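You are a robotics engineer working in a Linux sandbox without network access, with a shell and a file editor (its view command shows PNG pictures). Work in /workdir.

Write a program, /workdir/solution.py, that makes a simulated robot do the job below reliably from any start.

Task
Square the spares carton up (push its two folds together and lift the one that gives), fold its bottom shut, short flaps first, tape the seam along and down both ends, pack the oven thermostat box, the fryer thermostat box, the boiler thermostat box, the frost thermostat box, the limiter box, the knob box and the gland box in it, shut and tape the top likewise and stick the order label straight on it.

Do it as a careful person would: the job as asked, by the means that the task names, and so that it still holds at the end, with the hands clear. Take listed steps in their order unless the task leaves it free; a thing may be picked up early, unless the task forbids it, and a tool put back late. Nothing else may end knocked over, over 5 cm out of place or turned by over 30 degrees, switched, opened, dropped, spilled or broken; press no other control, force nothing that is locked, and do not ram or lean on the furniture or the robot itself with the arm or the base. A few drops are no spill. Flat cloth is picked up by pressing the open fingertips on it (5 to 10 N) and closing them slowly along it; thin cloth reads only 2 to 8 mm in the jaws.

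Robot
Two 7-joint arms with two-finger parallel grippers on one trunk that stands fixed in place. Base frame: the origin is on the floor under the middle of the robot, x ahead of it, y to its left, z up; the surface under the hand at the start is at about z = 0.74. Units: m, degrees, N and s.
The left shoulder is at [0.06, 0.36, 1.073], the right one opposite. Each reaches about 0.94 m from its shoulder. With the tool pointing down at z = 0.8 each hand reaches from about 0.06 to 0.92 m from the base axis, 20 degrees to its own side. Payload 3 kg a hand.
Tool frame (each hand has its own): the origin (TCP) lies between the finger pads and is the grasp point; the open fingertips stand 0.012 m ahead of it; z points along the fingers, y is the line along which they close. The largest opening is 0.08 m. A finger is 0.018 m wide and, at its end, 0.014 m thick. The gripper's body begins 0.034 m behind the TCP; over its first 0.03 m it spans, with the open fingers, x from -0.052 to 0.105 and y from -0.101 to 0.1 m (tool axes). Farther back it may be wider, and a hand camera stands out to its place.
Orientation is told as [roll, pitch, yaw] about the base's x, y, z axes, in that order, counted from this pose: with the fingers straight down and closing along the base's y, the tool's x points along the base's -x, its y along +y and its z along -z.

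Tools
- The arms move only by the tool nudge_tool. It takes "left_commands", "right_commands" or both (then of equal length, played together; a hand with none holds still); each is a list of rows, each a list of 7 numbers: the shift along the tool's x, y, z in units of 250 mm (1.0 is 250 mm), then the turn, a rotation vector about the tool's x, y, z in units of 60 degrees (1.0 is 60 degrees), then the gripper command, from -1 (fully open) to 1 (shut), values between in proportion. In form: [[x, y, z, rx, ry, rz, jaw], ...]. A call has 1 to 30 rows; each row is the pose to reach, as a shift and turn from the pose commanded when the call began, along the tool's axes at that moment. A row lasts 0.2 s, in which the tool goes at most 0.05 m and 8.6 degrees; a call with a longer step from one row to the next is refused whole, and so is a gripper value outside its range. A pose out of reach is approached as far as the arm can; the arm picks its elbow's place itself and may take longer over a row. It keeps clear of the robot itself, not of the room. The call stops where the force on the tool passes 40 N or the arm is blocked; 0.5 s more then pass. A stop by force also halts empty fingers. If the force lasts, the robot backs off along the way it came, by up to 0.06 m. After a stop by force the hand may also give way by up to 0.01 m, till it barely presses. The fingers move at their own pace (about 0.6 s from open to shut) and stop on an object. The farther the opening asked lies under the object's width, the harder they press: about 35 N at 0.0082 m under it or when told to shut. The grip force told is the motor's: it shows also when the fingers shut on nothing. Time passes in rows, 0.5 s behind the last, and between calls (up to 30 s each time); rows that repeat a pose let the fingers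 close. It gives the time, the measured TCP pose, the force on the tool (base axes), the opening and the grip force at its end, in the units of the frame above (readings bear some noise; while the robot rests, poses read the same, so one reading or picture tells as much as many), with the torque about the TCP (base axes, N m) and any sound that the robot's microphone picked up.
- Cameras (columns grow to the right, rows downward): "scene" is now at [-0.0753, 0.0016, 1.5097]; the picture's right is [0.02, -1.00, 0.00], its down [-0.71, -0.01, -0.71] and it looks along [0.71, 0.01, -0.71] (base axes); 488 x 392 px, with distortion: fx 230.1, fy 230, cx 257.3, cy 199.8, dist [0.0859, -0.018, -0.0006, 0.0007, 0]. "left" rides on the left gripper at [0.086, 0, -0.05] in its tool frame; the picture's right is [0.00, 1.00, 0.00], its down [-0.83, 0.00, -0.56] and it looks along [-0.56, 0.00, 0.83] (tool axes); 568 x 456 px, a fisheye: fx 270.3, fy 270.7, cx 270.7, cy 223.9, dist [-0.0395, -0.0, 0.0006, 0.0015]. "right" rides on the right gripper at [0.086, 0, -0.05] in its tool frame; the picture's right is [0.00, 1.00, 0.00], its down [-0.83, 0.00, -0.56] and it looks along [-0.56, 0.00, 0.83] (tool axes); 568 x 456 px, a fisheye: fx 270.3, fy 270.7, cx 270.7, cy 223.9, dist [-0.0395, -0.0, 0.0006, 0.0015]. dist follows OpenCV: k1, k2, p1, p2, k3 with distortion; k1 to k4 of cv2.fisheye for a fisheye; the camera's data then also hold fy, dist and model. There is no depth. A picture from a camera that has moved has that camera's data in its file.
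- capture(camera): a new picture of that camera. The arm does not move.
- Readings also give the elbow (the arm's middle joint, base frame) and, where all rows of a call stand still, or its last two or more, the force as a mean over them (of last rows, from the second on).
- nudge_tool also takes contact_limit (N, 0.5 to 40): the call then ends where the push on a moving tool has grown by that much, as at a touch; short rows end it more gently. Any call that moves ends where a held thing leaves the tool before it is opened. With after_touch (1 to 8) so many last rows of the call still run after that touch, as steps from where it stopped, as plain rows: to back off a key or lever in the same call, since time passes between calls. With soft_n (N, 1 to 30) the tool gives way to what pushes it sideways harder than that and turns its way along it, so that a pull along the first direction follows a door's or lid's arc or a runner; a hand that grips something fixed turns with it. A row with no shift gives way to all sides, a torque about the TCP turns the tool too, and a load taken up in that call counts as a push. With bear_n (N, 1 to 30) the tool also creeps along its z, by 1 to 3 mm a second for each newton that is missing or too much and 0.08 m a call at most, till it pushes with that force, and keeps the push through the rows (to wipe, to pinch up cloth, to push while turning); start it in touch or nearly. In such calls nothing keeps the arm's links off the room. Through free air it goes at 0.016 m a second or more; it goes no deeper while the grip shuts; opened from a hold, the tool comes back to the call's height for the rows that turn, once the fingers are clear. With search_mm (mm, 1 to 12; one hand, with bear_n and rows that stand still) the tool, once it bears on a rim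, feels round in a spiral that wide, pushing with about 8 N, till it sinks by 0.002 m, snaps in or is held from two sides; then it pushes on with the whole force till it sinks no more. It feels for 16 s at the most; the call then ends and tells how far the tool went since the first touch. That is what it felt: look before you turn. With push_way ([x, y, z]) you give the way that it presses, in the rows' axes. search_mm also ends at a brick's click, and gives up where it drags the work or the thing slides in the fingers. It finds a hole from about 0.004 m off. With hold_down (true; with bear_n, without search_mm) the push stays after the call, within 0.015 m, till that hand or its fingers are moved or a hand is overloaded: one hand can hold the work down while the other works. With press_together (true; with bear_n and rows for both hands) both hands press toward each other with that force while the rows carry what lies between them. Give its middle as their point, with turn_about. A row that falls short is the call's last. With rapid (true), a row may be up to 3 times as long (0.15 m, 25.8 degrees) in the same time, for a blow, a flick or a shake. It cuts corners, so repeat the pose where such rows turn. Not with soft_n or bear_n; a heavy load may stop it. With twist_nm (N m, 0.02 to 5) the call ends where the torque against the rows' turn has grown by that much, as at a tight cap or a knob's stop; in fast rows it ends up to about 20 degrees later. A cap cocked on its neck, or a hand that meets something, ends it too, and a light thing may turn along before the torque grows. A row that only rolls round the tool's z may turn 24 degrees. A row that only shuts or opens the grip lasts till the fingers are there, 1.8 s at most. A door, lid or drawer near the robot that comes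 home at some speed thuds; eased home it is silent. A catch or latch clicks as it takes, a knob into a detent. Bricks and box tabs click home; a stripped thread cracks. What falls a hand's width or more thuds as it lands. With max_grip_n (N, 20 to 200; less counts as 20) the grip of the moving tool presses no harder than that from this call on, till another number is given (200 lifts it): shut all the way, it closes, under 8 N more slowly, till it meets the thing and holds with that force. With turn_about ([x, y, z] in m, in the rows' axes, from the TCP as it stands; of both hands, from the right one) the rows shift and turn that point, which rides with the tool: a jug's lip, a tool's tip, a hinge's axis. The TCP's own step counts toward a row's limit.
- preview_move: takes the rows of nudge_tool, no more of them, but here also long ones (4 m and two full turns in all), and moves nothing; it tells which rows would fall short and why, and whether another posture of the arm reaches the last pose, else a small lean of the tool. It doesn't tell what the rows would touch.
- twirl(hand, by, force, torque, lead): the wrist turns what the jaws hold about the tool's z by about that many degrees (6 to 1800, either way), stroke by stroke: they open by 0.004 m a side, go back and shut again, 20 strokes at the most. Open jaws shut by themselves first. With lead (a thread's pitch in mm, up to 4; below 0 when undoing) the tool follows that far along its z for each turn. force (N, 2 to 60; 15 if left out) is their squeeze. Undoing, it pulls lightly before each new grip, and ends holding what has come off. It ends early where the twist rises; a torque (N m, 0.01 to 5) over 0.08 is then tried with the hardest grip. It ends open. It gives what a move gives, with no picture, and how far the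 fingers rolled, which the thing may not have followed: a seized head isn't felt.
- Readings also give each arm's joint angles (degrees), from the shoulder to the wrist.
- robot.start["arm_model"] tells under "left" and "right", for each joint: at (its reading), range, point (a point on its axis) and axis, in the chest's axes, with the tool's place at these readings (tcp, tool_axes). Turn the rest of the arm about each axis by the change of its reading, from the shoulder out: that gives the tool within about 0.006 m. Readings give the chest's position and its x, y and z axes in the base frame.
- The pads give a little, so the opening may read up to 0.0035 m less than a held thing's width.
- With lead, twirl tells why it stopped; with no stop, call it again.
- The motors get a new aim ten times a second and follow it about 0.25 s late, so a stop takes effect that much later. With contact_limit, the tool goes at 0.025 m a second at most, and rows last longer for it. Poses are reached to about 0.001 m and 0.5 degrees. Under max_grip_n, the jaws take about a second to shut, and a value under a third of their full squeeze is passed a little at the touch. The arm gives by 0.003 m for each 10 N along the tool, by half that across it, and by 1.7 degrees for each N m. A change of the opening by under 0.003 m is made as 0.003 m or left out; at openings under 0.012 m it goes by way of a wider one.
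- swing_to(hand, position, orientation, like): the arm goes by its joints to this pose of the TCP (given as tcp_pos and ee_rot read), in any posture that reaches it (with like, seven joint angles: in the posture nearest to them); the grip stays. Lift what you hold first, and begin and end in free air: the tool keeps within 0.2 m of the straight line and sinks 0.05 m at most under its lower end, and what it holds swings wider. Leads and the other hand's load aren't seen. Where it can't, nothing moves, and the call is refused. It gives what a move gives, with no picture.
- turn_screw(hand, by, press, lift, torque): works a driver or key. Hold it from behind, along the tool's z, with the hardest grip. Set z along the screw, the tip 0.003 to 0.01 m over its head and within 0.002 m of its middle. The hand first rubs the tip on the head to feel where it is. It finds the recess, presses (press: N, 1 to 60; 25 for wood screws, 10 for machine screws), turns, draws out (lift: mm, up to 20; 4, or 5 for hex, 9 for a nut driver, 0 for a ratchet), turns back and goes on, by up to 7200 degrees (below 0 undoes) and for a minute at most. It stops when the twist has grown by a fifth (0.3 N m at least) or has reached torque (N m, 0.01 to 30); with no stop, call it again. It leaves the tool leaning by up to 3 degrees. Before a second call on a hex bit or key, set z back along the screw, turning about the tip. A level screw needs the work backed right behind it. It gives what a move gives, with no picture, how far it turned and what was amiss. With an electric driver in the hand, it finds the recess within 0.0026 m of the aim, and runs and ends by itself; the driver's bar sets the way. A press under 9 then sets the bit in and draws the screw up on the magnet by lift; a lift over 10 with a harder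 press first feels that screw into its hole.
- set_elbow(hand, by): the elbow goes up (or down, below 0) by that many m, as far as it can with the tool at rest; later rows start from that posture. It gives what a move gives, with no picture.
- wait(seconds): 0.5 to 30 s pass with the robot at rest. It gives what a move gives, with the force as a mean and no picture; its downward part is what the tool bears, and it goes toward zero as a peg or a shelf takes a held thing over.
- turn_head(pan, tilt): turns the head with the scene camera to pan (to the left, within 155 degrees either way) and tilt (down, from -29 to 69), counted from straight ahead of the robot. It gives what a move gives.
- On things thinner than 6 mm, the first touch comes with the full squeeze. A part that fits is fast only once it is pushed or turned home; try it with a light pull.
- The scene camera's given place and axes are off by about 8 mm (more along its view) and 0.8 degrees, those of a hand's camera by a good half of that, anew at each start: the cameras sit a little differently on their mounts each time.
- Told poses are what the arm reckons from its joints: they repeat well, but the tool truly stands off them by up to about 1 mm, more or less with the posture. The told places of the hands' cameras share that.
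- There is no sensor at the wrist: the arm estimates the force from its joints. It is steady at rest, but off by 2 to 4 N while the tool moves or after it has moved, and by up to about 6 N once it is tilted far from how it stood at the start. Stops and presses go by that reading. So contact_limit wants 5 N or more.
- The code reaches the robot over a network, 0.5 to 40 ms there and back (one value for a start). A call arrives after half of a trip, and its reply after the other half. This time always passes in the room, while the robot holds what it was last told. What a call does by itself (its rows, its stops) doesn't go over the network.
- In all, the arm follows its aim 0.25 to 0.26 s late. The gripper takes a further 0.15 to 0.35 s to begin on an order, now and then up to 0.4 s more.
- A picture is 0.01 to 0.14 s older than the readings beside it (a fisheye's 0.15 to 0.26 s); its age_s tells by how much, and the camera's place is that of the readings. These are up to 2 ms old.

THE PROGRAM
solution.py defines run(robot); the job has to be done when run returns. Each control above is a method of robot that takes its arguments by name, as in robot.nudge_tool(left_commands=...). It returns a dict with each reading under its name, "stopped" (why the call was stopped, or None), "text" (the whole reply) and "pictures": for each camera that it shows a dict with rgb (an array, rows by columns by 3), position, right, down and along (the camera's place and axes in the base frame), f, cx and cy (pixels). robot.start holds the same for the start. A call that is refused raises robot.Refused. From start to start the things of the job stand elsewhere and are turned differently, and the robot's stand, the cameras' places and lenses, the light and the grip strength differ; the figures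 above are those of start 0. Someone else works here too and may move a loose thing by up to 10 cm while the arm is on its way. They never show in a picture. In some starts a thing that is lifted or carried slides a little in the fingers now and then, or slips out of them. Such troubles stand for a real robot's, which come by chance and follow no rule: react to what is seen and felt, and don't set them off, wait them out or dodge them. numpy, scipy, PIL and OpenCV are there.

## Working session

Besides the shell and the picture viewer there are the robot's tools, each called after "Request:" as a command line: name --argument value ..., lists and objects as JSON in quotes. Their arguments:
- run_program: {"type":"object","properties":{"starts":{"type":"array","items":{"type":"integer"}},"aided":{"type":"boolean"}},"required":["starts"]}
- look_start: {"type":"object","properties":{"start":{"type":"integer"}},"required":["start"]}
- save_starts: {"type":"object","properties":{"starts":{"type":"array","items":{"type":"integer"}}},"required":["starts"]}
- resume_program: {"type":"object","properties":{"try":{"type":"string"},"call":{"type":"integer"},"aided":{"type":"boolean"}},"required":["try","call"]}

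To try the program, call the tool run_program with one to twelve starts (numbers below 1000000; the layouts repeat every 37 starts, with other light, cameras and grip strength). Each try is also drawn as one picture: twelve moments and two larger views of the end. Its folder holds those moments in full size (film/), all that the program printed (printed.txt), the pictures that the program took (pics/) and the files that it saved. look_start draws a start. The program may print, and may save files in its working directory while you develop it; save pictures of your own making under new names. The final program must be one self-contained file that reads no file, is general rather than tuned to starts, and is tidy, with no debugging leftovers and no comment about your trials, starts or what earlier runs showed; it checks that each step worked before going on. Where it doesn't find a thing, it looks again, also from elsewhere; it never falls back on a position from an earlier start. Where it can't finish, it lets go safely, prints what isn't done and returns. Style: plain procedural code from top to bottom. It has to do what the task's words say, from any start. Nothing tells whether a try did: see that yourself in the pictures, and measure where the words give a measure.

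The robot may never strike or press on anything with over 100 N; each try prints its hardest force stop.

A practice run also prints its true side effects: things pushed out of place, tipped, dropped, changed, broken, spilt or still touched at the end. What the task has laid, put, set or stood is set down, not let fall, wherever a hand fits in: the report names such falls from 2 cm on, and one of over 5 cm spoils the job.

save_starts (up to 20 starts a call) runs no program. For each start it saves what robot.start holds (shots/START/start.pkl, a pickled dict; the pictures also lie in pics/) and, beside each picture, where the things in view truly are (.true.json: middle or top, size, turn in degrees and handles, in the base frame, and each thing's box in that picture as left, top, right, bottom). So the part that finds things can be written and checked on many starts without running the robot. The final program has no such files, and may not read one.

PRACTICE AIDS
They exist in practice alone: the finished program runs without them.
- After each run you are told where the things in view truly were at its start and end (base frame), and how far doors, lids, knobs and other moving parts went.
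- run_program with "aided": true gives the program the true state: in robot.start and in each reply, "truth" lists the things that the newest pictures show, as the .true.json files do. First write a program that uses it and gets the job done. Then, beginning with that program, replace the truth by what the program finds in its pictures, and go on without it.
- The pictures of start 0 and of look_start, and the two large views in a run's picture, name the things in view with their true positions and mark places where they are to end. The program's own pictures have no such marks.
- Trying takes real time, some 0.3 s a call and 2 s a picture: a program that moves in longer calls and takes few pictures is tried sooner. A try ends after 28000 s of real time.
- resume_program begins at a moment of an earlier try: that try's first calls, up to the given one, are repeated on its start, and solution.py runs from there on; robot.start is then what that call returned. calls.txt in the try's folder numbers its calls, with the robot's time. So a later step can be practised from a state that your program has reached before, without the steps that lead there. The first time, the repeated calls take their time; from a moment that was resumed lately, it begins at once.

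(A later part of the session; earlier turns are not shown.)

```bash
cd /workdir/dev; cat vision.py see.py label.py
```

```text
# ---------------------------------------------------------------- seeing

PAINTS = {'red': (-15, 12, 0.42), 'orange': (14, 28, 0.7), 'yellow': (38, 60, 0.68),  # hue from, to; least saturation
          'green': (118, 155, 0.48), 'blue': (205, 238, 0.45), 'purple': (250, 305, 0.32)}
COLOURS = {'card': (10, 48, 0.36), 'tape': (15, 40, 0.68), **PAINTS}
Prism = namedtuple('Prism', 'colour corners edges')  # corners: one end face, then the other; edges: those to use, or None for all
Fit = namedtuple('Fit', 'values share')  # share: how much of the outline was seen where it should be


def view_of(camera, picture):
    rgb = cv2.GaussianBlur(picture['rgb'].astype(np.float32) / 255, (0, 0), 0.6)
    return SimpleNamespace(camera=camera, lens=picture, rgb=rgb, hsv=cv2.cvtColor(rgb, cv2.COLOR_RGB2HSV), masks={})


def look(*cameras):
    replies = [S.robot.capture(camera=camera) for camera in cameras]
    for camera, reply in zip(cameras, replies): record(camera, reply)  #DEV
    return [view_of(camera, reply['pictures'][camera]) for camera, reply in zip(cameras, replies)]


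def look_down(hand, p, yaw=0, height=1.14):
    """The view of an upright hand from above p."""
    over(hand, p, upright(yaw), 0.08, height=height)
    grip(hand, 0.08, 1)
    return look(hand)


def placed(view, mounts=None):
    """The camera's place and axes, corrected for how it sits on its mount."""
    mount = (mounts or S.mounts).get(view.camera, np.zeros(6))
    axes = np.column_stack([view.lens[key] for key in ('right', 'down', 'along')])
    return view.lens['position'] + axes @ mount[:3], axes @ cv2.Rodrigues(mount[3:])[0]


def project(view, points, mounts=None):
    (eye, axes), lens = placed(view, mounts), view.lens
    q, k = (points - eye) @ axes, lens['dist']
    if lens['model'] == 'fisheye':
        off = np.hypot(q[..., 0], q[..., 1]) + 1e-9
        t = np.arctan2(off, q[..., 2])
        xy = q[..., :2] * (t * np.polyval([*k[3::-1], 1], t * t) / off)[..., None]
    else:
        a, b = np.moveaxis(np.clip(q[..., :2] / np.maximum(q[..., 2:], 1e-3), -1.4, 1.4), -1, 0)
        r = a * a + b * b
        s = np.polyval([k[4], k[1], k[0], 1], r)
        xy = np.stack([a * s + 2 * k[2] * a * b + k[3] * (r + 2 * a * a), b * s + 2 * k[3] * a * b + k[2] * (r + 2 * b * b)], -1)
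    return xy * A(lens['f'], lens['fy']) + A(lens['cx'], lens['cy'])


def in_sight(view, uv):
    """Which pixels lie in the picture and, for a hand's camera, within its round and clear of the palm."""
    rows, columns = view.rgb.shape[:2]
    inside = (uv > 3).all(-1) & (uv < (columns - 4, rows - 4)).all(-1)
    if view.camera == 'scene':
        return inside
    return inside & (np.linalg.norm(uv - (view.lens['cx'], view.lens['cy']), axis=-1) < 0.99 * view.lens['f']) & (uv[..., 1] < 0.82 * rows)


def sample(image, uv):
    return cv2.remap(image, uv.astype(np.float32), None, cv2.INTER_LINEAR)


def mask(view, colour):
    """How well each pixel matches a colour, from 0 to 1; white counts in doublings of brightness. A label counts with the paint round it."""
    if colour == 'white' and colour not in view.masks:
        view.masks[colour] = np.log2(view.rgb.min(2) + 0.04)
    elif colour not in view.masks:
        (low, high, pale), (hue, saturation, value) = COLOURS[colour], np.moveaxis(view.hsv, -1, 0)
        margins = [((high - low) / 2 - np.abs(near(hue - (low + high) / 2, 0))) / 6, (saturation - pale) / 0.1, (value - 0.06) / 0.03]
        match = view.masks[colour] = np.clip(0.5 + np.min(margins, axis=0), 0, 1).astype(np.float32)
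        if colour in PAINTS:
            blobs = cv2.morphologyEx(np.uint8(match > 0.5), cv2.MORPH_CLOSE, np.ones((3, 3)))
            for contour in cv2.findContours(blobs, cv2.RETR_EXTERNAL, cv2.CHAIN_APPROX_SIMPLE)[0]:
                cv2.fillPoly(match, [cv2.convexHull(contour)], 1)
    return view.masks[colour]


def block(centre, yaw, size, z=TABLE):
    """The corners of a block that stands at height z."""
    foot = at(centre, z) + (A((1, -1, 0), (1, 1, 0), (-1, 1, 0), (-1, -1, 0)) * size / 2) @ rot(Z, yaw).T
    return np.vstack([foot, foot + size[2] * Z])


def outline(view, corners):
    """The edges of a prism that bound it in the picture, as pairs of corner numbers."""
    count, eye, middle = len(corners) // 2, placed(view)[0], corners.mean(0)
    ring, axis = np.arange(count), corners[count] - corners[0]
    normals = np.cross(corners[(ring + 1) % count] - corners[ring], axis)
    normals *= np.sign(((corners[ring] - middle) * normals).sum(1))[:, None]
    front = ((eye - corners[ring]) * normals).sum(1) > 0
    ends = (eye - corners[0]) @ axis < 0, (eye - corners[count]) @ axis > 0
    return ([(i + end * count, (i + 1) % count + end * count) for end in (0, 1) for i in ring if front[i] != ends[end]]
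            + [(i, i + count) for i in ring if front[i] != front[i - 1]])


def edge_marks(view, prism, radius):
    """Points of a prism's outline (as weights of its corners), the outward normals, and where along them the picture has that edge."""
    uv, weights = project(view, prism.corners), []
    for i, j in outline(view, prism.corners):
        if prism.edges is None or (i, j) in prism.edges:
            count = int(np.clip(np.linalg.norm(uv[i] - uv[j]) / 4, 1, 30))
            for t in 0.05 + 0.9 * (np.arange(count) + 0.5) / count:
                weights.append([(1 - s) * np.eye(len(uv))[i] + s * np.eye(len(uv))[j] for s in (t, t + 0.01)])
    weights = np.reshape(weights, (-1, 2, len(uv)))
    weights = weights[in_sight(view, project(view, weights[:, 0] @ prism.corners))]
    if not len(weights):
        return weights[:, 0], np.zeros((0, 2)), np.zeros(0), 0
    here, ahead = np.moveaxis(project(view, weights @ prism.corners), 1, 0)
    normals = (ahead - here)[:, ::-1] * (1, -1)
    inward = project(view, 0.99 * weights[:, 0] @ prism.corners + 0.01 * prism.corners.mean(0)) - here
    normals *= (-np.sign((normals * inward).sum(1)) / (np.linalg.norm(normals, axis=1) + 1e-9))[:, None]
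    offsets = np.arange(-radius - 3, radius + 3.1, 0.5)
    line = here[:, None] + offsets[:, None] * normals[:, None]
    drop = correlate1d(sample(mask(view, prism.colour), line), [1, 1, 1, 1, 1, 0, 0, 0, -1, -1, -1, -1, -1], axis=1) / 5
    best = np.argmax(np.where(np.abs(offsets) <= radius, drop - 0.15 * np.abs(offsets) / radius, -1), axis=1)
    steep = np.square(np.gradient(sample(view.rgb, line), axis=1)).sum(2) ** 2 * (np.abs(offsets - offsets[best][:, None]) <= 2) + 1e-20
    spots = (here * normals).sum(1) + steep @ offsets / steep.sum(1)
    found = drop[np.arange(len(best)), best] > 0.35
    return weights[found, 0], normals[found], spots[found], len(found)


def fit(views, model, start, spread, reach=0.02, mounts=lambda values: {}):
    """Adjust a model's values, from start and by about spread, until its outline lies on edges found within reach of it."""
    values = np.array(start, float)
    scales = [view.lens['f'] / np.linalg.norm(model(values)[0].corners.mean(0) - view.lens['position']) for view in views]

    def misses(values):
        prisms = model(values)
        return np.concatenate([((project(view, weights @ prisms[k].corners, mounts(values)) * normals).sum(1) - spots) / radius
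                               for view, k, radius, weights, normals, spots, _ in marks])

    for within in (reach, reach / 2, reach / 4, 0.002):
        S.mounts.update(mounts(values))
        radii = [max(3, round(within * scale)) for scale in scales]
        marks = [(view, k, radius, *edge_marks(view, prism, radius)) for view, radius in zip(views, radii) for k, prism in enumerate(model(values))]
        for strict in (1.5, 3, 4):
            miss = misses(values)
            slopes = np.column_stack([misses(values + 1e-3 * step) - miss for step in np.diag(spread)]) / 1e-3
            trust = 9 / (1 + (strict * miss) ** 2)
            values = values - spread * np.linalg.solve(slopes.T * trust @ slopes + np.eye(len(values)), slopes.T @ (trust * miss) + (values - start) / spread)
    S.mounts.update(mounts(values))
    return Fit(values, (np.abs(misses(values)) < 0.5).sum() / max(12, sum(mark[-1] for mark in marks)))


def best_fit(views, model, starts, spread, reach=0.02, enough=1):
    """The best of the fits from several starts, or the first that is good enough."""
    best = Fit(None, -1)
    for start in starts:
        best = max(best, fit(views, model, start, spread, reach), key=lambda found: found.share)
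        if best.share > enough:
            break
    return best


def patches(views, colour, z, size, area, count=3):
    """The middles of the patches of about this size that stand out most in a colour, at height z in an area (x from, to, y from, to)."""
    x, y = np.meshgrid(np.arange(*area[:2], 0.004), np.arange(*area[2:], 0.004))
    points, match, found = np.stack([x, y, np.full_like(x, z)], -1), 0, []
    for view in views:
        uv = project(view, points)
        seen = in_sight(view, uv).astype(np.float32)
        if colour == 'white':
            seen *= np.max([sample(mask(view, paint), uv) for paint in PAINTS], axis=0) < 0.5
        inner, outer = (cv2.GaussianBlur(seen * sample(mask(view, colour), uv), (0, 0), sigma) / (cv2.GaussianBlur(seen, (0, 0), sigma) + 1e-6)
                        for sigma in (size / 0.016, size / 0.006))
        match = match + (inner - outer) * cv2.GaussianBlur(seen, (0, 0), size / 0.016)
    while len(found) < count and match.max() > 0.06:
        found.append(at(points.reshape(-1, 3)[match.argmax()], 0))
        match[np.hypot(x - found[-1][0], y - found[-1][1]) < size] = 0
    return found


# ---------------------------------------------------------------- finding the things

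def flat_carton(v):
    """The outer edges of the flat carton's upper flaps; the short ones slope down to the left fold."""
    prisms = []
    for side, rim in ((1, [(1, 2), (5, 6)]), (-1, [(3, 0), (7, 4)])):
        long, short = (block(at(v, 0) + rot(Z, v[2]) @ A(along, side * (0.051 + depth / 2), 0), v[2], A(length, depth, CARD), TABLE + 0.01)
                       for along, length, depth in ((0.085, 0.233, 0.085), (-0.12, 0.163, 0.0825)))
        prisms += [Prism('card', long, rim + [(0, 1), (4, 5)]), Prism('card', short - 0.006 * np.outer([0, 0, 1, 1] * 2, Z), [(2, 3), (6, 7)])]
    return prisms


def flat_carton_in(views):
    """The middle and turn of the flat carton, or None."""
    starts = [(*p[:2], yaw) for p in patches(views, 'card', TABLE + 0.01, 0.3, (0.4, 0.92, -0.45, 0.5), 2) for yaw in range(-170, 0, 20)]
    found = best_fit(views, flat_carton, starts, A(0.05, 0.05, 20), 0.05, 0.9)
    return A(*found.values[:2], near(found.values[2], -90, 180)) if found.share > 0.6 else None


def adjust_cameras(views, flat):
    """Work out from several views of the flat carton how the cameras sit on their mounts, and where it truly lies."""
    cameras = sorted({view.camera for view in views})
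    spread = np.r_[0.02, 0.02, 3, np.ravel([A(0.003, 0.003, 0.005, 0.005, 0.005, 0.005) * (2 if camera == 'scene' else 1) for camera in cameras])]
    found = fit(views, flat_carton, np.r_[flat, np.zeros(6 * len(cameras))], spread, 0.035, lambda v: dict(zip(cameras, v[3:].reshape(-1, 6))))
    print('   cameras', round(found.share, 2), *[mm(m) for m in S.mounts.values()])  #DEV
    if found.share < 0.8:
        S.mounts.clear()
        raise Trouble('the views of the flat carton do not agree')
    return found.values[:3]


def standing_carton(v):
    """The upright edges of the walls and the edges that rest on the table, for a place, a turn and a skew."""
    def ring(long, wide, z):
        return at(v, z) + A((1, -1), (1, 1), (-1, 1), (-1, -1)) @ A((LONG + long) * way(v[2]), (WIDE + wide) * way(v[2] + 90 + v[3]))

    return [Prism('card', np.vstack([ring(0.0023, 0.0023, z) for z in (S.top - 0.1, S.top - 0.008)]), [(i, i + 4) for i in range(4)]),
            Prism('card', np.vstack([ring(0.0012, 0.003, z) for z in (TABLE + 0.002, S.top)]), [(i, (i + 1) % 4) for i in range(4)])]


def see_carton(views, skew=3):
    """Note where the standing carton is in these views; gives its place, turn and skew as they appear, or None."""
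    offsets = sorted(product(np.arange(-0.12, 0.13, 0.04), repeat=2), key=lambda offset: np.hypot(*offset))
    starts = [(*(S.centre[:2] + offset), S.yaw + turn, 0) for offset in offsets for turn in (0, 90, 25, -25, 65, -65)]
    found = best_fit(views, standing_carton, starts, A(0.03, 0.03, 15, skew), 0.03, 0.72)
    if found.share > 0.6:
        S.centre, S.yaw = at(found.values, 0), found.values[2] + found.values[3] * (skew < 5 and abs(sin(found.values[2])) > 0.7)
        chk_carton(found)  #DEV
        return found.values


def find_carton(skew=3):
    """Stand back and look at the carton from both sides."""
    for aside in (0, 0.08, -0.08):
        stand_back(aside * X)
        views = look('left', 'right')
        seen = see_carton(views, skew)
        if seen is not None:
            return views, seen
    raise Trouble('the carton is not standing where it should')


def long_flap_angle(views, seen, far):
    """How far the long flap that is away from the robot, or toward it, is folded in."""
    along, inn = way(seen[2]), way(near(seen[2] + 90 + seen[3], 180 * far, 180))

    def flap(v):
        out, face = inn * sin(v[0]) + Z * cos(v[0]), Z * sin(v[0]) - inn * cos(v[0])
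        end = at(seen, S.top - CARD) - WIDE * inn + A(0 * out, FLAP * out, FLAP * out + CARD * face, CARD * face)
        return [Prism('card', np.vstack([end - (LONG - 0.003) * along, end + (LONG - 0.003) * along]), [(0, 1), (2, 3), (4, 5), (6, 7), (1, 5), (2, 6)])]

    return best_fit(views, flap, [[angle] for angle in range(-15, 65, 6)], A(10), 0.008).values[0]


def short_flaps_down(views):
    """Whether each side view has an edge where its short flap ends when it lies level."""
    steps = []
    for view in views:
        inn = inward(view.camera, way(S.yaw))
        strip = np.linspace(-0.015, 0.015, 9)[:, None, None] * np.cross(Z, inn) + np.arange(-0.03, 0.02, 0.002)[:, None] * inn
        colours = np.log(sample(view.rgb, project(view, at(S.centre, S.top - 0.002) + (FLAP - LONG) * inn + strip)) + 0.04)
        steps.append(np.median(np.abs(colours[:, 6:] - colours[:, :-6]).max(axis=(1, 2))))
    print('   shorts', np.round(steps, 2))  #DEV
    return min(steps) > 0.4


def seam_is_taped(views):
    """Whether the seam is covered from end to end by something of a deeper colour than the flaps beside it."""
    along = way(S.yaw)
    points = at(S.centre, S.top) + np.linspace(-0.11, 0.11, 23)[:, None] * along + A(-0.055, -0.01, 0.01, 0.055)[:, None, None] * np.cross(Z, along)
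    depths = [sample(view.hsv[..., 1], project(view, points)) for view in views]
    covered = np.any([depth[1:3].min(0) > np.median(depth[::3]) + 0.08 for depth in depths], axis=0)
    print('   seam', covered.mean(), [np.round([d[1:3].min(), np.median(d[1:3]), np.median(d[::3])], 2) for d in depths])  #DEV
    return covered.mean() > 0.85


def box_model(name, size, depth=1.0):
    """A box's outline down to a share of its height, for its sides may be too dark to show its colour."""
    return lambda v: [Prism(BOXES[name][0], block(v, v[2], A(1, 1, depth) * size, TABLE + (1 - depth) * size[2]), None)]


def box_in(views, name, area):
    """The box that fits the views best within an area, lying on whichever face, and how well it does."""
    colour, a, b, c = BOXES[name]
    best, places, last = (0, None), patches(views, colour, TABLE + 0.035, 0.06, area), S.boxes.get(name)
    plain = ([(*last.centre[:2], last.yaw)] if last else []) + [(*place[:2], yaw) for place in places for yaw in range(0, 180, 30)]
    shaken = [(*(place + 0.015 * way(aside))[:2], yaw) for place in places[:2] for aside in range(0, 360, 90) for yaw in range(15, 180, 30)]
    for starts, (size, doubt), depth in product((plain, shaken), (((a, b, c), 0), ((c, b, a), 0.15), ((c, a, b), 0.15)), (1, 0.01)):
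        if best[0] < (0.93 if starts is plain else 0.8) - doubt:
            found = best_fit(views, box_model(name, size, depth), starts, A(0.02, 0.02, 40), 0.014, 0.93)
            if found.share - doubt > best[0]:
                best = found.share - doubt, Block(at(found.values, 0), found.values[2], size)
    return best


def find_boxes(names):
    """Look down on the left part of the table, from one place after another, until these boxes have been seen well."""
    best = dict.fromkeys(names, (0.5, None))
    for tried, (x, y, yaw) in enumerate(((0.6, 0.32, 0), (0.72, 0.3, -60), (0.55, 0.16, 0), (0.62, 0.5, -100))):
        unsure = [name for name in names if best[name][0] < (0.8 if tried < 2 else 0.62)]
        views = look_down('left', A(x, y, 0), yaw) if unsure else []
        for name in unsure:
            best[name] = max(best[name], box_in(views, name, (0.44, 0.97, -0.2, 0.64)), key=lambda found: found[0])
            chk_box(name, *best[name], 0.005)  #DEV
    for name, (_, box) in best.items():
        need(box, f'the {name} box is not to be seen')
        S.boxes[name] = box


def lying_gun(v):
    """The red hub and handle of the tape gun, for the place of its grip and its turn."""
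    hub, handle = (at(v, 0) + rot(Z, v[2]) @ offset for offset in (A(0.0775, 0.0263, 0.794), A(-0.045, 0, 0)))
    ring = hub + 0.037 * np.array([way(angle) for angle in range(0, 360, 15)])
    return [Prism('red', np.vstack([ring - 0.003 * Z, ring]), None),
            Prism('red', block(handle, v[2], A(0.13, 0.021, 0.022), 0.76), [(1, 2), (2, 3), (3, 0), (5, 6), (6, 7), (7, 4)])]


def gun_in(views):
    """The place of the gun's grip and its turn, or None."""
    hubs = patches(views, 'red', 0.794, 0.08, (0.44, 0.97, -0.62, 0))
    starts = [(*(hub - 0.082 * way(yaw + 19))[:2], yaw) for hub in hubs for yaw in (0, 12, -12, 24, -24, 36, -36, 48, -48)]
    found = best_fit(views, lying_gun, starts, A(0.02, 0.02, 15), 0.015, 0.95)
    if found.share > 0.8:
        chk_gun(found)  #DEV
        return at(found.values, 0), found.values[2]


def slide_in_jaws(views):
    """How far the held gun has slid along its handle."""
    p, R = pose('right')

    def handle(v):
        return [Prism('red', p + block(A(0.053 + v[0], v[1]), 0, A(0.113, 0.021, 0.025), -0.013) @ BRACE @ R.T, None)]

    found = fit(views, handle, (0, 0), A(0.02, 0.005))
    print('   slide', mm(found.values), round(found.share, 2)); gun_truth('gun start')  #DEV
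    need(found.share > 0.5 and abs(found.values[0]) < 0.016, 'the tape gun does not sit well in the jaws')
    return found.values[0] if abs(found.values[0]) > 0.003 else 0.0


def label_in(views, z=LABEL_Z, area=(0.45, 0.9, -0.7, -0.22), raised=0.0):
    """The middle of the label and the way its long side runs, or None. Its near end may be raised."""
    def sheet(v):
        return [Prism('white', block(v, v[2], A(0.114 - raised / 8, 0.076, 0.0002), z) + raised * np.outer([0, 0, 1, 1] * 2, Z), None)]

    starts = [(*p[:2], heading) for p in patches(views, 'white', z, 0.09, area) for heading in (0, 25, -25, 50, -50, 75, -75)]
    found = best_fit(views, sheet, starts, A(0.02, 0.02, 30), 0.02, 0.95)
    if found.share > (0.55 if raised else 0.7):
        chk_label(found)  #DEV
        return at(found.values, 0), near(found.values[2], 0, 180)


def around(p, reach):
    return np.repeat(p[:2], 2) + reach * A(-1, 1, -1, 1)


def find_on_right(what, thing_in, views):
    """Find a thing in these views, or else by looking down on the right part of the table from other places."""
    found = thing_in(views)
    for x, y, yaw in ((0.6, -0.36, 0), (0.68, -0.25, -30), (0.55, -0.5, 20)):
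        found = found or thing_in(look_down('right', A(x, y, 0), yaw))
    need(found, f'the {what} is not to be seen')
    return found


def table_corner(views):
    """The table's front left corner, from the pale rim that runs round its top."""
    def rim(across, offsets, along, stretch):
        points = TABLE * Z + offsets[:, None, None] * across + stretch[:, None] * along
        votes = 0
        for view in views:
            uv = project(view, points)
            bright, seen = sample(mask(view, 'white'), uv), in_sight(view, uv)
            ridge = bright - np.maximum(np.roll(bright, 4, 0), np.roll(bright, -4, 0))
            votes = votes + (np.clip(ridge, 0, 0.5) * seen).sum(1)
        return offsets[4 + votes[4:-4].argmax()]

    return A(rim(X, np.arange(0.34, 0.6, 0.005), Y, np.arange(-0.4, 0.45, 0.01)), rim(Y, np.arange(0.42, 0.8, 0.005), X, np.arange(0.52, 0.9, 0.01)), 0)


# ---------------------------------------------------------------- the label

LABEL_GRIP = A(-0.052, -0.030, 0)  # where it is pinched, from its middle


def sideways(heading, dip):
    """Tool axes of a hand that points along heading, dip degrees down, and closes from above and below."""
    z, x = way(heading) * cos(dip) - Z * sin(dip), way(heading + 90)
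    return np.column_stack([x, np.cross(z, x), z])


def take_label():
    """Pinch the corner that stands out from the feeder and peel the label off."""
    centre, heading = S.label = find_on_right('label', label_in, look_down('right', *S.label, 0.98))
    R, p = sideways(heading + 75, 33), at(centre, LABEL_Z + 0.005) + rot(Z, heading) @ LABEL_GRIP
    before = p - 0.04 * way(heading + 75)
    go(right=[(at(S.aim['right'][0], 1.02), S.aim['right'][1]), (at(before, 1.0), R)], jaws={'right': 0.03})
    settle('right')
    go(right=(before, R), step=0.03)
    go(right=(p, R), step=0.01, hold=1)
    lb('in')  #DEV
    grip('right', 0, 3, max_grip_n=20)
    lb('shut')  #DEV
    go(right=[(p + 0.035 * Z, R), (p + 0.105 * Z + 0.02 * way(heading), R), (p + 0.145 * Z + 0.02 * way(heading), R)], step=0.005)
    lb('up')  #DEV


def on_flap_middle(x, y, z):
    """A point counted from the middle of the right top flap, x along the seam."""
    return at(S.centre, S.top) + rot(Z, near(S.yaw, 0, 180)) @ A(x, y - WIDE / 2, z)


def lay_label():
    """Lower the label until its far end lies on the right flap; lift and turn it until it is seen to lie straight."""
    heading, target = near(S.yaw, 0, 180), on_flap_middle(0.004, 0.005, 0)
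    p, R = on_flap_middle(0, 0.004, 0.022) + rot(Z, heading) @ LABEL_GRIP, sideways(heading + 74, 0)
    go(right=[(at(S.aim['right'][0], 1.0), S.aim['right'][1]), (at(p - 0.12 * R[:, 2], 1.0), R)])
    settle('right')
    go(right=(p + 0.05 * Z, R), step=0.03)
    over('left', on_flap_middle(0.05, 0.03, 0), upright(heading), height=1.06)
    for _ in range(4):
        go(right=[(p + 0.03 * Z, R), (p, R)], step=0.005, hold=2)
        seen = label_in(look('left'), S.top + 0.006, around(target, 0.08), 0.016)
        need(seen, 'the label is not in the fingers')
        print('   laid', mm(seen[0] - target), round(seen[1] - heading, 1))  #DEV
        if abs(heading - seen[1]) < 1.5 and np.linalg.norm((target - seen[0])[:2]) < 0.005:
            return
        shift('right', 0.03 * Z, step=0.005)
        turn = rot(Z, heading - seen[1])
        p, R = at(target + turn @ (p - seen[0]), p[2]), turn @ R
    go(right=[(p + 0.03 * Z, R), (p, R)], step=0.005, hold=2)


def let_label_go():
    """Hold the label's far half down with two fingertips and draw the other hand off it."""
    (p, R), heading = S.aim['right'], near(S.yaw, 0, 180)
    P = leaning(way(heading - 90), 25)

    def thumb(z):
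        return touching(on_flap_middle(0.03, 0.013, z), P, -0.009)

    go(left=[(on_flap_middle(0.03, 0.1, 0.2), S.aim['left'][1]), thumb(0.1)], jaws={'left': 0.025})
    settle('left')
    go(left=thumb(0.02), step=0.02)
    go(left=thumb(-0.003), step=0.005, hold=1)
    lb('pressed')  #DEV
    go(right=(p + 0.006 * Z, R), jaws={'right': 0.02}, hold=3)
    lb('open')  #DEV
    go(right=(p + 0.008 * Z - 0.036 * R[:, 2], R), step=0.004)
    lb('out')  #DEV
    go(right=[(p + up * Z - back * R[:, 2], R) for up, back in ((0.04, 0.06), (0.14, 0.16))], step=0.03)
    shift('left', 0.03 * Z, step=0.01)


def label_on_carton():
    find_carton()
    return label_in(look_down('left', S.centre - 0.04 * X, 0, 1.05), S.top, around(S.centre, 0.1))


def press_label(centre, heading):
    """Press the label on along its middle and then along its sides; wiping would drag the carton."""
    def spot(x, z):
        return at(centre + x * way(heading), S.top + z), upright(heading)

    go(left=spot(0.046, 0.04), jaws={'left': 0})
    for width, direction in ((0, -1), (0.04, 1)):
        dabs = product(direction * np.linspace(-0.044, 0.044, 5), (0.02, 0.016, 0.012, 0.009, 0.009, 0.02, 0.02))
        go(left=[spot(*dab) for dab in dabs], jaws={'left': width}, step=0.024)
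```

```bash
cd /workdir/dev; cat aid.py main.py m.py x.py sm.sh tp.py lv.py
```

```text
import pickle, traceback
OUT = open('log.txt', 'w')
_print = print
def print(*a):
    _print(*a, file=OUT, flush=True)
    if a and not str(a[0]).startswith((' ', '=')): _print(*a)
LOG, TRUE, TAG, QUIET, LOUD = [], {}, [""], True, ("end", "taped", "flipped", "done", "turned")
def aided(): return 'truth' in S.robot.start
def record(camera, reply):
    import sys
    t = reply.get('truth') or []
    if isinstance(t, dict): t = t.get('things', t)
    if getattr(S, 'stamp', None) != round(S.reply['clock'], 1): TRUE.clear(); S.stamp = round(S.reply['clock'], 1)
    TRUE.update({x['name']: x for x in t}); f = sys._getframe(2)
    while f.f_code.co_name in ('look', 'look_down', '<listcomp>'): f = f.f_back
    LOG.append({'cam': camera, 'tag': TAG[0] or f.f_code.co_name, 'pic': reply['pictures'][camera], 'truth': t, 'pose': {h: pose(h) for h in SIDE}, 'open': {h: opening(h) for h in SIDE}, 'state': state(), 'call': S.robot.n}); TAG[0] = ''
def picture(camera, tag): TAG[0] = tag; record(camera, S.robot.capture(camera=camera))
def dump(): pickle.dump(LOG, open('log.pkl', 'wb'))
def mm(v): return '[' + ' '.join(f'{1000 * x:.0f}' for x in v) + ']'
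def qq(): return 'qL' + str(np.round(S.reply['left_joint angles']).astype(int)).replace('  ', ' ') + ' qR' + str(np.round(S.reply['right_joint angles']).astype(int)).replace('  ', ' ')
def angles():
    a = {''.join(w[0] for w in n[14:].split()): t['now'] for n, t in TRUE.items() if n.startswith('spares carton') and 'now' in t}
    a['th'] = a.get('lw') or a.get('rw') or 180 - a.get('bw', 180)
    return a
def st(tag, which=''):
    if QUIET and tag not in LOUD: return
    TRUE.clear(); picture('scene', tag)
    g = lambda v: '[' + ' '.join(f'{x:.0f}' for x in v) + ']'
    a = angles(); c = TRUE.get('spares carton inside', {}); f = TRUE.get('spares carton', {})
    print('  ', tag, 'F', g(S.reply['left_ft_force']), g(S.reply['right_ft_force']), 'lag', mm(lag('left')), mm(lag('right')), f"th={a['th']:.0f}",
          ' '.join(f'{k}={a[k]:.0f}' for k in ([n + which + 'f' for n in 'lrfb'] if which else []) if k in a), mm(c.get('top', f.get('centre', []))), c.get('yaw', f.get('yaw')))
def true_carton():
    th = angles()['th'] or 90
    if 'spares carton inside' in TRUE:
        c = TRUE['spares carton inside']; up = 1 if c['top'][2] > 0.85 else -1; u = way(c['yaw']); n = up * np.cross(Z, u)
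        return at(A(*c['top']) - 0.085 * n + 0.085 * (cos(th) * u + sin(th) * n), 0), c['yaw'], th
    c = TRUE['spares carton']; up = 1 if c['centre'][2] > 0.84 else -1; u = way(c['yaw']); n = up * np.cross(Z, u)
    return at(A(*c['centre']) + 0.002 * n + 0.085 * (cos(th) * u + sin(th) * n), 0), c['yaw'], th
def chk_carton(f):
    out = f'   carton {mm(S.centre[:2] - S.spot[:2])} {near(S.yaw, 45, 180):.1f} sk{f.values[3]:.0f} {f.share:.2f}'
    if 'spares carton inside' in TRUE or 'spares carton' in TRUE:
        c, yaw, th = true_carton(); out += f' err {mm(S.centre[:2] - c[:2])} {near(S.yaw - yaw, 0, 180):.1f}'
    print(out)
def chk_flat():
    c = TRUE.get('spares carton inside'); out = f'   flat {mm(S.flat[:2])} {S.flat[2]:.1f}'
    if c: u = way(c['yaw']); out += f" err {mm(S.flat[:2] - (A(*c['top']) + 0.045 * np.cross(Z, u) + 0.085 * u)[:2])} {S.flat[2] - c['yaw']:.1f}"
    print(out)
def chk_flaps(an):
    a = angles(); print('   flaps', np.round(an), {k: round(v) for k, v in a.items() if k[1:] == 'bt'[S.top < 0.9] + 'f'})
def chk_box(name, share, b, tol):
    t = TRUE.get(name + ' box')
    if b is None: print('   BOX', name, 'none'); return
    d, a = (b.centre[:2] - t['centre'][:2], near(b.yaw - t['yaw'], 0, 90 if name == 'knob' else 180)) if t else (np.zeros(2), 0)
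    if share < 0.7 or np.abs(d).max() > tol or abs(a) > 3 or b.size != BOXES[name][1:]: print('   BOX', name, f'{share:.2f}', mm(b.centre[:2]), 'err', mm(d), f'{a:.0f}', b.size != BOXES[name][1:], t and t['tilt'], len(LOG) - 1)
def chk_gun(f):
    t = TRUE.get('red tape gun'); print('   gun', mm(f.values[:2]), f'{f.values[2]:.1f} {f.share:.2f}', t and ('err ' + mm(f.values[:2] - (A(*t['centre']) + rot(Z, t['yaw']) @ A(-0.042, -0.017, 0))[:2]) + f" {f.values[2] - t['yaw']:.1f}"))
def chk_label(f):
    t = TRUE.get('order label'); print('   label', mm(f.values[:2]), f'{f.values[2]:.1f} {f.share:.2f}', t and ('err ' + mm(f.values[:2] - t['centre'][:2]) + f" {near(f.values[2] - t['yaw'] - 90, 0, 180):.1f}"))
def snap(tag, cam):
    if not aided(): return
    TRUE.clear(); picture(cam, tag); gun_truth(tag)
def gun_truth(tag):
    t = TRUE.get('red tape gun'); p, R = pose('right')
    if t and tag.startswith('gun'): print('  ', tag, mm(BRACE @ R.T @ (t['centre'] - p)), t['yaw'], t['tilt'], opening('right'))
def show_boxes():
    if len(S.boxes) in (0, 3):
        TRUE.clear(); picture('left', 'inside')
        print('  ', ' '.join(f"{k[:3]}{mm(t['centre'] - S.centre)}{near(t['yaw'], 90, 180):.0f}/{t['tilt']}" for k, t in TRUE.items() if k.endswith(' box') and np.linalg.norm(at(t['centre'], 0) - S.centre) < 0.14))
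def held(): pass
def lb(tag):
    pass
def finale():
    TRUE.clear(); picture('scene', 'final')
    over('left', at(S.centre + A(0.2, 0.1, 0), 0), upright(-30), height=1.0); picture('left', 'final'); park()
    if aided():
        c, yaw, th = true_carton(); t = TRUE.get('order label') or next((x for e in LOG[::-1] for x in e['truth'] if x['name'] == 'order label'))
        print('   FINAL label', mm(rot(Z, -near(yaw, 0, 180)) @ (t['centre'] - c)), near(t['yaw'] - 90 - yaw, 0, 180), t['tilt'], 'troubles', getattr(S, 'troubles', 0), 't', round(S.reply['clock']), 'calls', S.robot.n)
class Count:
    def __init__(s, robot, n): s.r, s.n = robot, n
    def __getattr__(s, k):
        v = getattr(s.r, k)
        if k in ('start', 'Refused'): return v
        def f(**a):
            out = v(**a); s.n += 1; return out
        return f
KEYS = ('mounts', 'corner', 'flat', 'spot', 'centre', 'yaw', 'top', 'gun', 'label', 'boxes', 'piles', 'slid')
def state():
    import copy
    d = {k: copy.deepcopy(getattr(S, k)) for k in KEYS}; d['boxes'] = {k: tuple(b) for k, b in d['boxes'].items()}; return d
STAGES = {}
def dev_stage(index):
    if index == FROM and STATE:
        for k, v in pickle.loads(STATE).items(): setattr(S, k, v)
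        S.boxes = {k: Block(*b) for k, b in S.boxes.items()}
    if FROM <= index <= UNTIL:
        print('==', index, STEPS[index][0], 'call', S.robot.n, 't', round(S.reply['clock'])); STAGES[index] = S.robot.n, pickle.dumps(state()); pickle.dump(STAGES, open('stages.pkl', 'wb'))
    return FROM <= index < UNTIL
def dev_trouble(e):
    print('   TROUBLE call', S.robot.n, 't', round(S.reply['clock']), [f'{f.name}:{f.lineno}' for f in traceback.extract_tb(e.__traceback__)][1:-2], qq()); picture('scene', 'trouble')
    S.troubles = getattr(S, 'troubles', 0) + 1
    if S.troubles > PATIENCE: raise SystemExit


_run = run
def run(robot):
    try: _run(Count(robot, CALL))
    except SystemExit: pass
    finally: dump()
#!/usr/bin/env python3
# m.py [RUN FROM [UNTIL [PATIENCE]]] : dev build, resuming at a stage of an earlier run ('-' = from the start)
import sys, pickle, glob
a = sys.argv[1:] + [None] * 4; FROM, UNTIL, PAT = int(a[1] or 0), int(a[2] or 9), int(a[3] or 4); CALL, STATE = 0, None
if a[0] and a[0] != '-':
    CALL, STATE = pickle.load(open(sorted(glob.glob(f'/workdir/runs/{a[0]}*/stages.pkl'), key=len)[0], 'rb'))[FROM]; print('call', CALL)
src = ''.join(open('/workdir/dev/' + f + '.py').read() for f in 'core aid vision see job pack gun label steps main'.split())
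open('/workdir/solution.py', 'w').write(src + f'FROM, UNTIL, PATIENCE, CALL, STATE = {FROM}, {UNTIL}, {PAT}, {CALL}, {STATE!r}\n')
compile(src, 'solution', 'exec')
#!/usr/bin/env python3
# x.py RUN LOGINDEX|stage:N CALL testfile : dev build that runs test() from a call, with the state of a log entry
import sys, pickle, glob
run, idx, call, tf = sys.argv[1:5]; d = sorted(glob.glob(f'/workdir/runs/{run}*/'), key=len)[0]
st = pickle.load(open(d + 'stages.pkl', 'rb'))[int(idx[6:])][1] if idx.startswith('stage') else pickle.dumps(pickle.load(open(d + 'log.pkl', 'rb'))[int(idx)]['state'])
src = ''.join(open('/workdir/dev/' + f + '.py').read() for f in 'core aid vision see job pack gun label steps'.split()) + open(tf).read()
src += f'''
FROM, UNTIL, PATIENCE = 0, 9, 4
def run(robot):
    begin(Count(robot, {call}))
    for k, v in pickle.loads({st!r}).items(): setattr(S, k, v)
    S.boxes = {{k: Block(*b) for k, b in S.boxes.items()}}
    try: test()
    except SystemExit: pass
    except Trouble as e: print('TROUBLE', e, [f'{{f.name}}:{{f.lineno}}' for f in traceback.extract_tb(e.__traceback__)][1:]); picture('scene', 'trouble')
    finally: dump()
'''
open('/workdir/solution.py', 'w').write(src); compile(src, 'solution', 'exec')
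#!/bin/bash
# sm.sh RUN : compact summary of all starts of a run
for d in $(ls -d /workdir/runs/$1_start*/ | sort -V); do echo -n "$(basename $d): "
awk '/^   touch/{printf "t%.1f ",$2*1000} /^   strain/{printf "s%.0f ",$2*1000} /^   folds/{printf "f%s ",$2} /^   force/{printf "F%.0f ",$2} /^   slide/{gsub(/[\[\]]/,""); printf "sl%s/%s ",$2,$4} /^   laid/{gsub(/[\[\]]/,""); printf "laid%s,%s,%s ",$2,$3,$5} /^   aside/{if($2>0)printf "aside%s ",$2} /^   cameras/{printf "c%s ",$2} /FINAL/{sub(/.*FINAL label/,""); printf "%s",$0} END{print ""}' $d/log.txt
grep -E "TROUBLE|BOX.*(none|True)" $d/log.txt | sed 's/ qL.*//' | cut -c1-150 | head -${2:-4}; done
import re, glob, sys
for f in [f for a in sys.argv[1:] for f in sorted(glob.glob(f'/workdir/runs/{a}_*/log.txt'))]:
    s = open(f).read()
    for blk in s.split('   gun gripped')[1:]:
        g = re.search(r'gun start \[(\S+) (\S+) (\S+)\]', blk); sl = re.search(r'slide \[(\S+)', blk); F = re.search(r'force (\S+)', blk)
        rows = [(list(map(float, a.split())), list(map(float, b.split())), float(o), list(map(float, l.split())), h) for a, b, o, l, h in re.findall(r'^   \[([^\]]*)\] \[([^\]]*)\] (\S+) \[([^\]]*)\] ?(.*)$', blk, re.M)]
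        if not rows or not g: continue
        top = [r for r in rows if r[1][0] == 10 and r[0][0] > -120]; near = [r for r in rows if r[1][0] == 96]
        print(f.split('/')[-2][:3] + '/' + f.split('start')[1][:-8].ljust(3), 'F', F[1][:2], 'x', g[1], 'sl', sl[1].rjust(2), 'free', rows[0][3][2], 'top', *[r[3][2] for r in top], 'wall', rows[1][0][0], 'near', near and near[-1][0][0], 'cut', *[f'{r[1][0]:.0f}' for r in rows if 'snap' in r[4]], 'last', rows[-3][1][0])
import sys, glob, pickle, cv2, numpy as np
# lv.py RUN scale cols tagfilter(comma; prefix cam/) [crop x0,y0,x1,y1] : montage from log.pkl
run = sorted(glob.glob('/workdir/runs/' + sys.argv[1] + '*/'), key=len)[0]
L = pickle.load(open(run + 'log.pkl', 'rb')); sc, cols = float(sys.argv[2]), int(sys.argv[3])
if sys.argv[4] == 'list':
    print(' '.join(f"{i}:{e['cam'][0]}/{e['tag']}" for i, e in enumerate(L))); sys.exit()
sel = []
for w in sys.argv[4].split(','):
    if w.lstrip('-').isdigit(): sel.append(int(w) % len(L))
    else:
        c, t = w.split('/') if '/' in w else ('', w)
        sel += [i for i, e in enumerate(L) if e['tag'].startswith(t) and e['cam'].startswith(c)]
crop = list(map(int, sys.argv[5].split(','))) if len(sys.argv) > 5 else None
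ims = []
for i in sel:
    im = L[i]['pic']['rgb'][..., ::-1].copy()
    if L[i]['cam'] != 'scene': im = im[::-1, ::-1].copy() if len(sys.argv) > 6 else im
    if crop: im = im[crop[1]:crop[3], crop[0]:crop[2]]
    im = cv2.resize(im, None, fx=sc, fy=sc, interpolation=cv2.INTER_CUBIC if sc > 1 else cv2.INTER_AREA)
    cv2.putText(im, f"{i} {L[i]['cam'][0]} {L[i]['tag']}", (3, 12), 0, 0.4, (0, 255, 255), 1); ims.append(im)
H = max(i.shape[0] for i in ims); W = max(i.shape[1] for i in ims)
ims = [cv2.copyMakeBorder(i, 0, H - i.shape[0], 0, W - i.shape[1], cv2.BORDER_CONSTANT) for i in ims]
while len(ims) % cols: ims.append(np.zeros_like(ims[0]))
im = np.vstack([np.hstack(ims[i:i + cols]) for i in range(0, len(ims), cols)]); cv2.imwrite('/workdir/view/a.png', im); print(run, im.shape)
```

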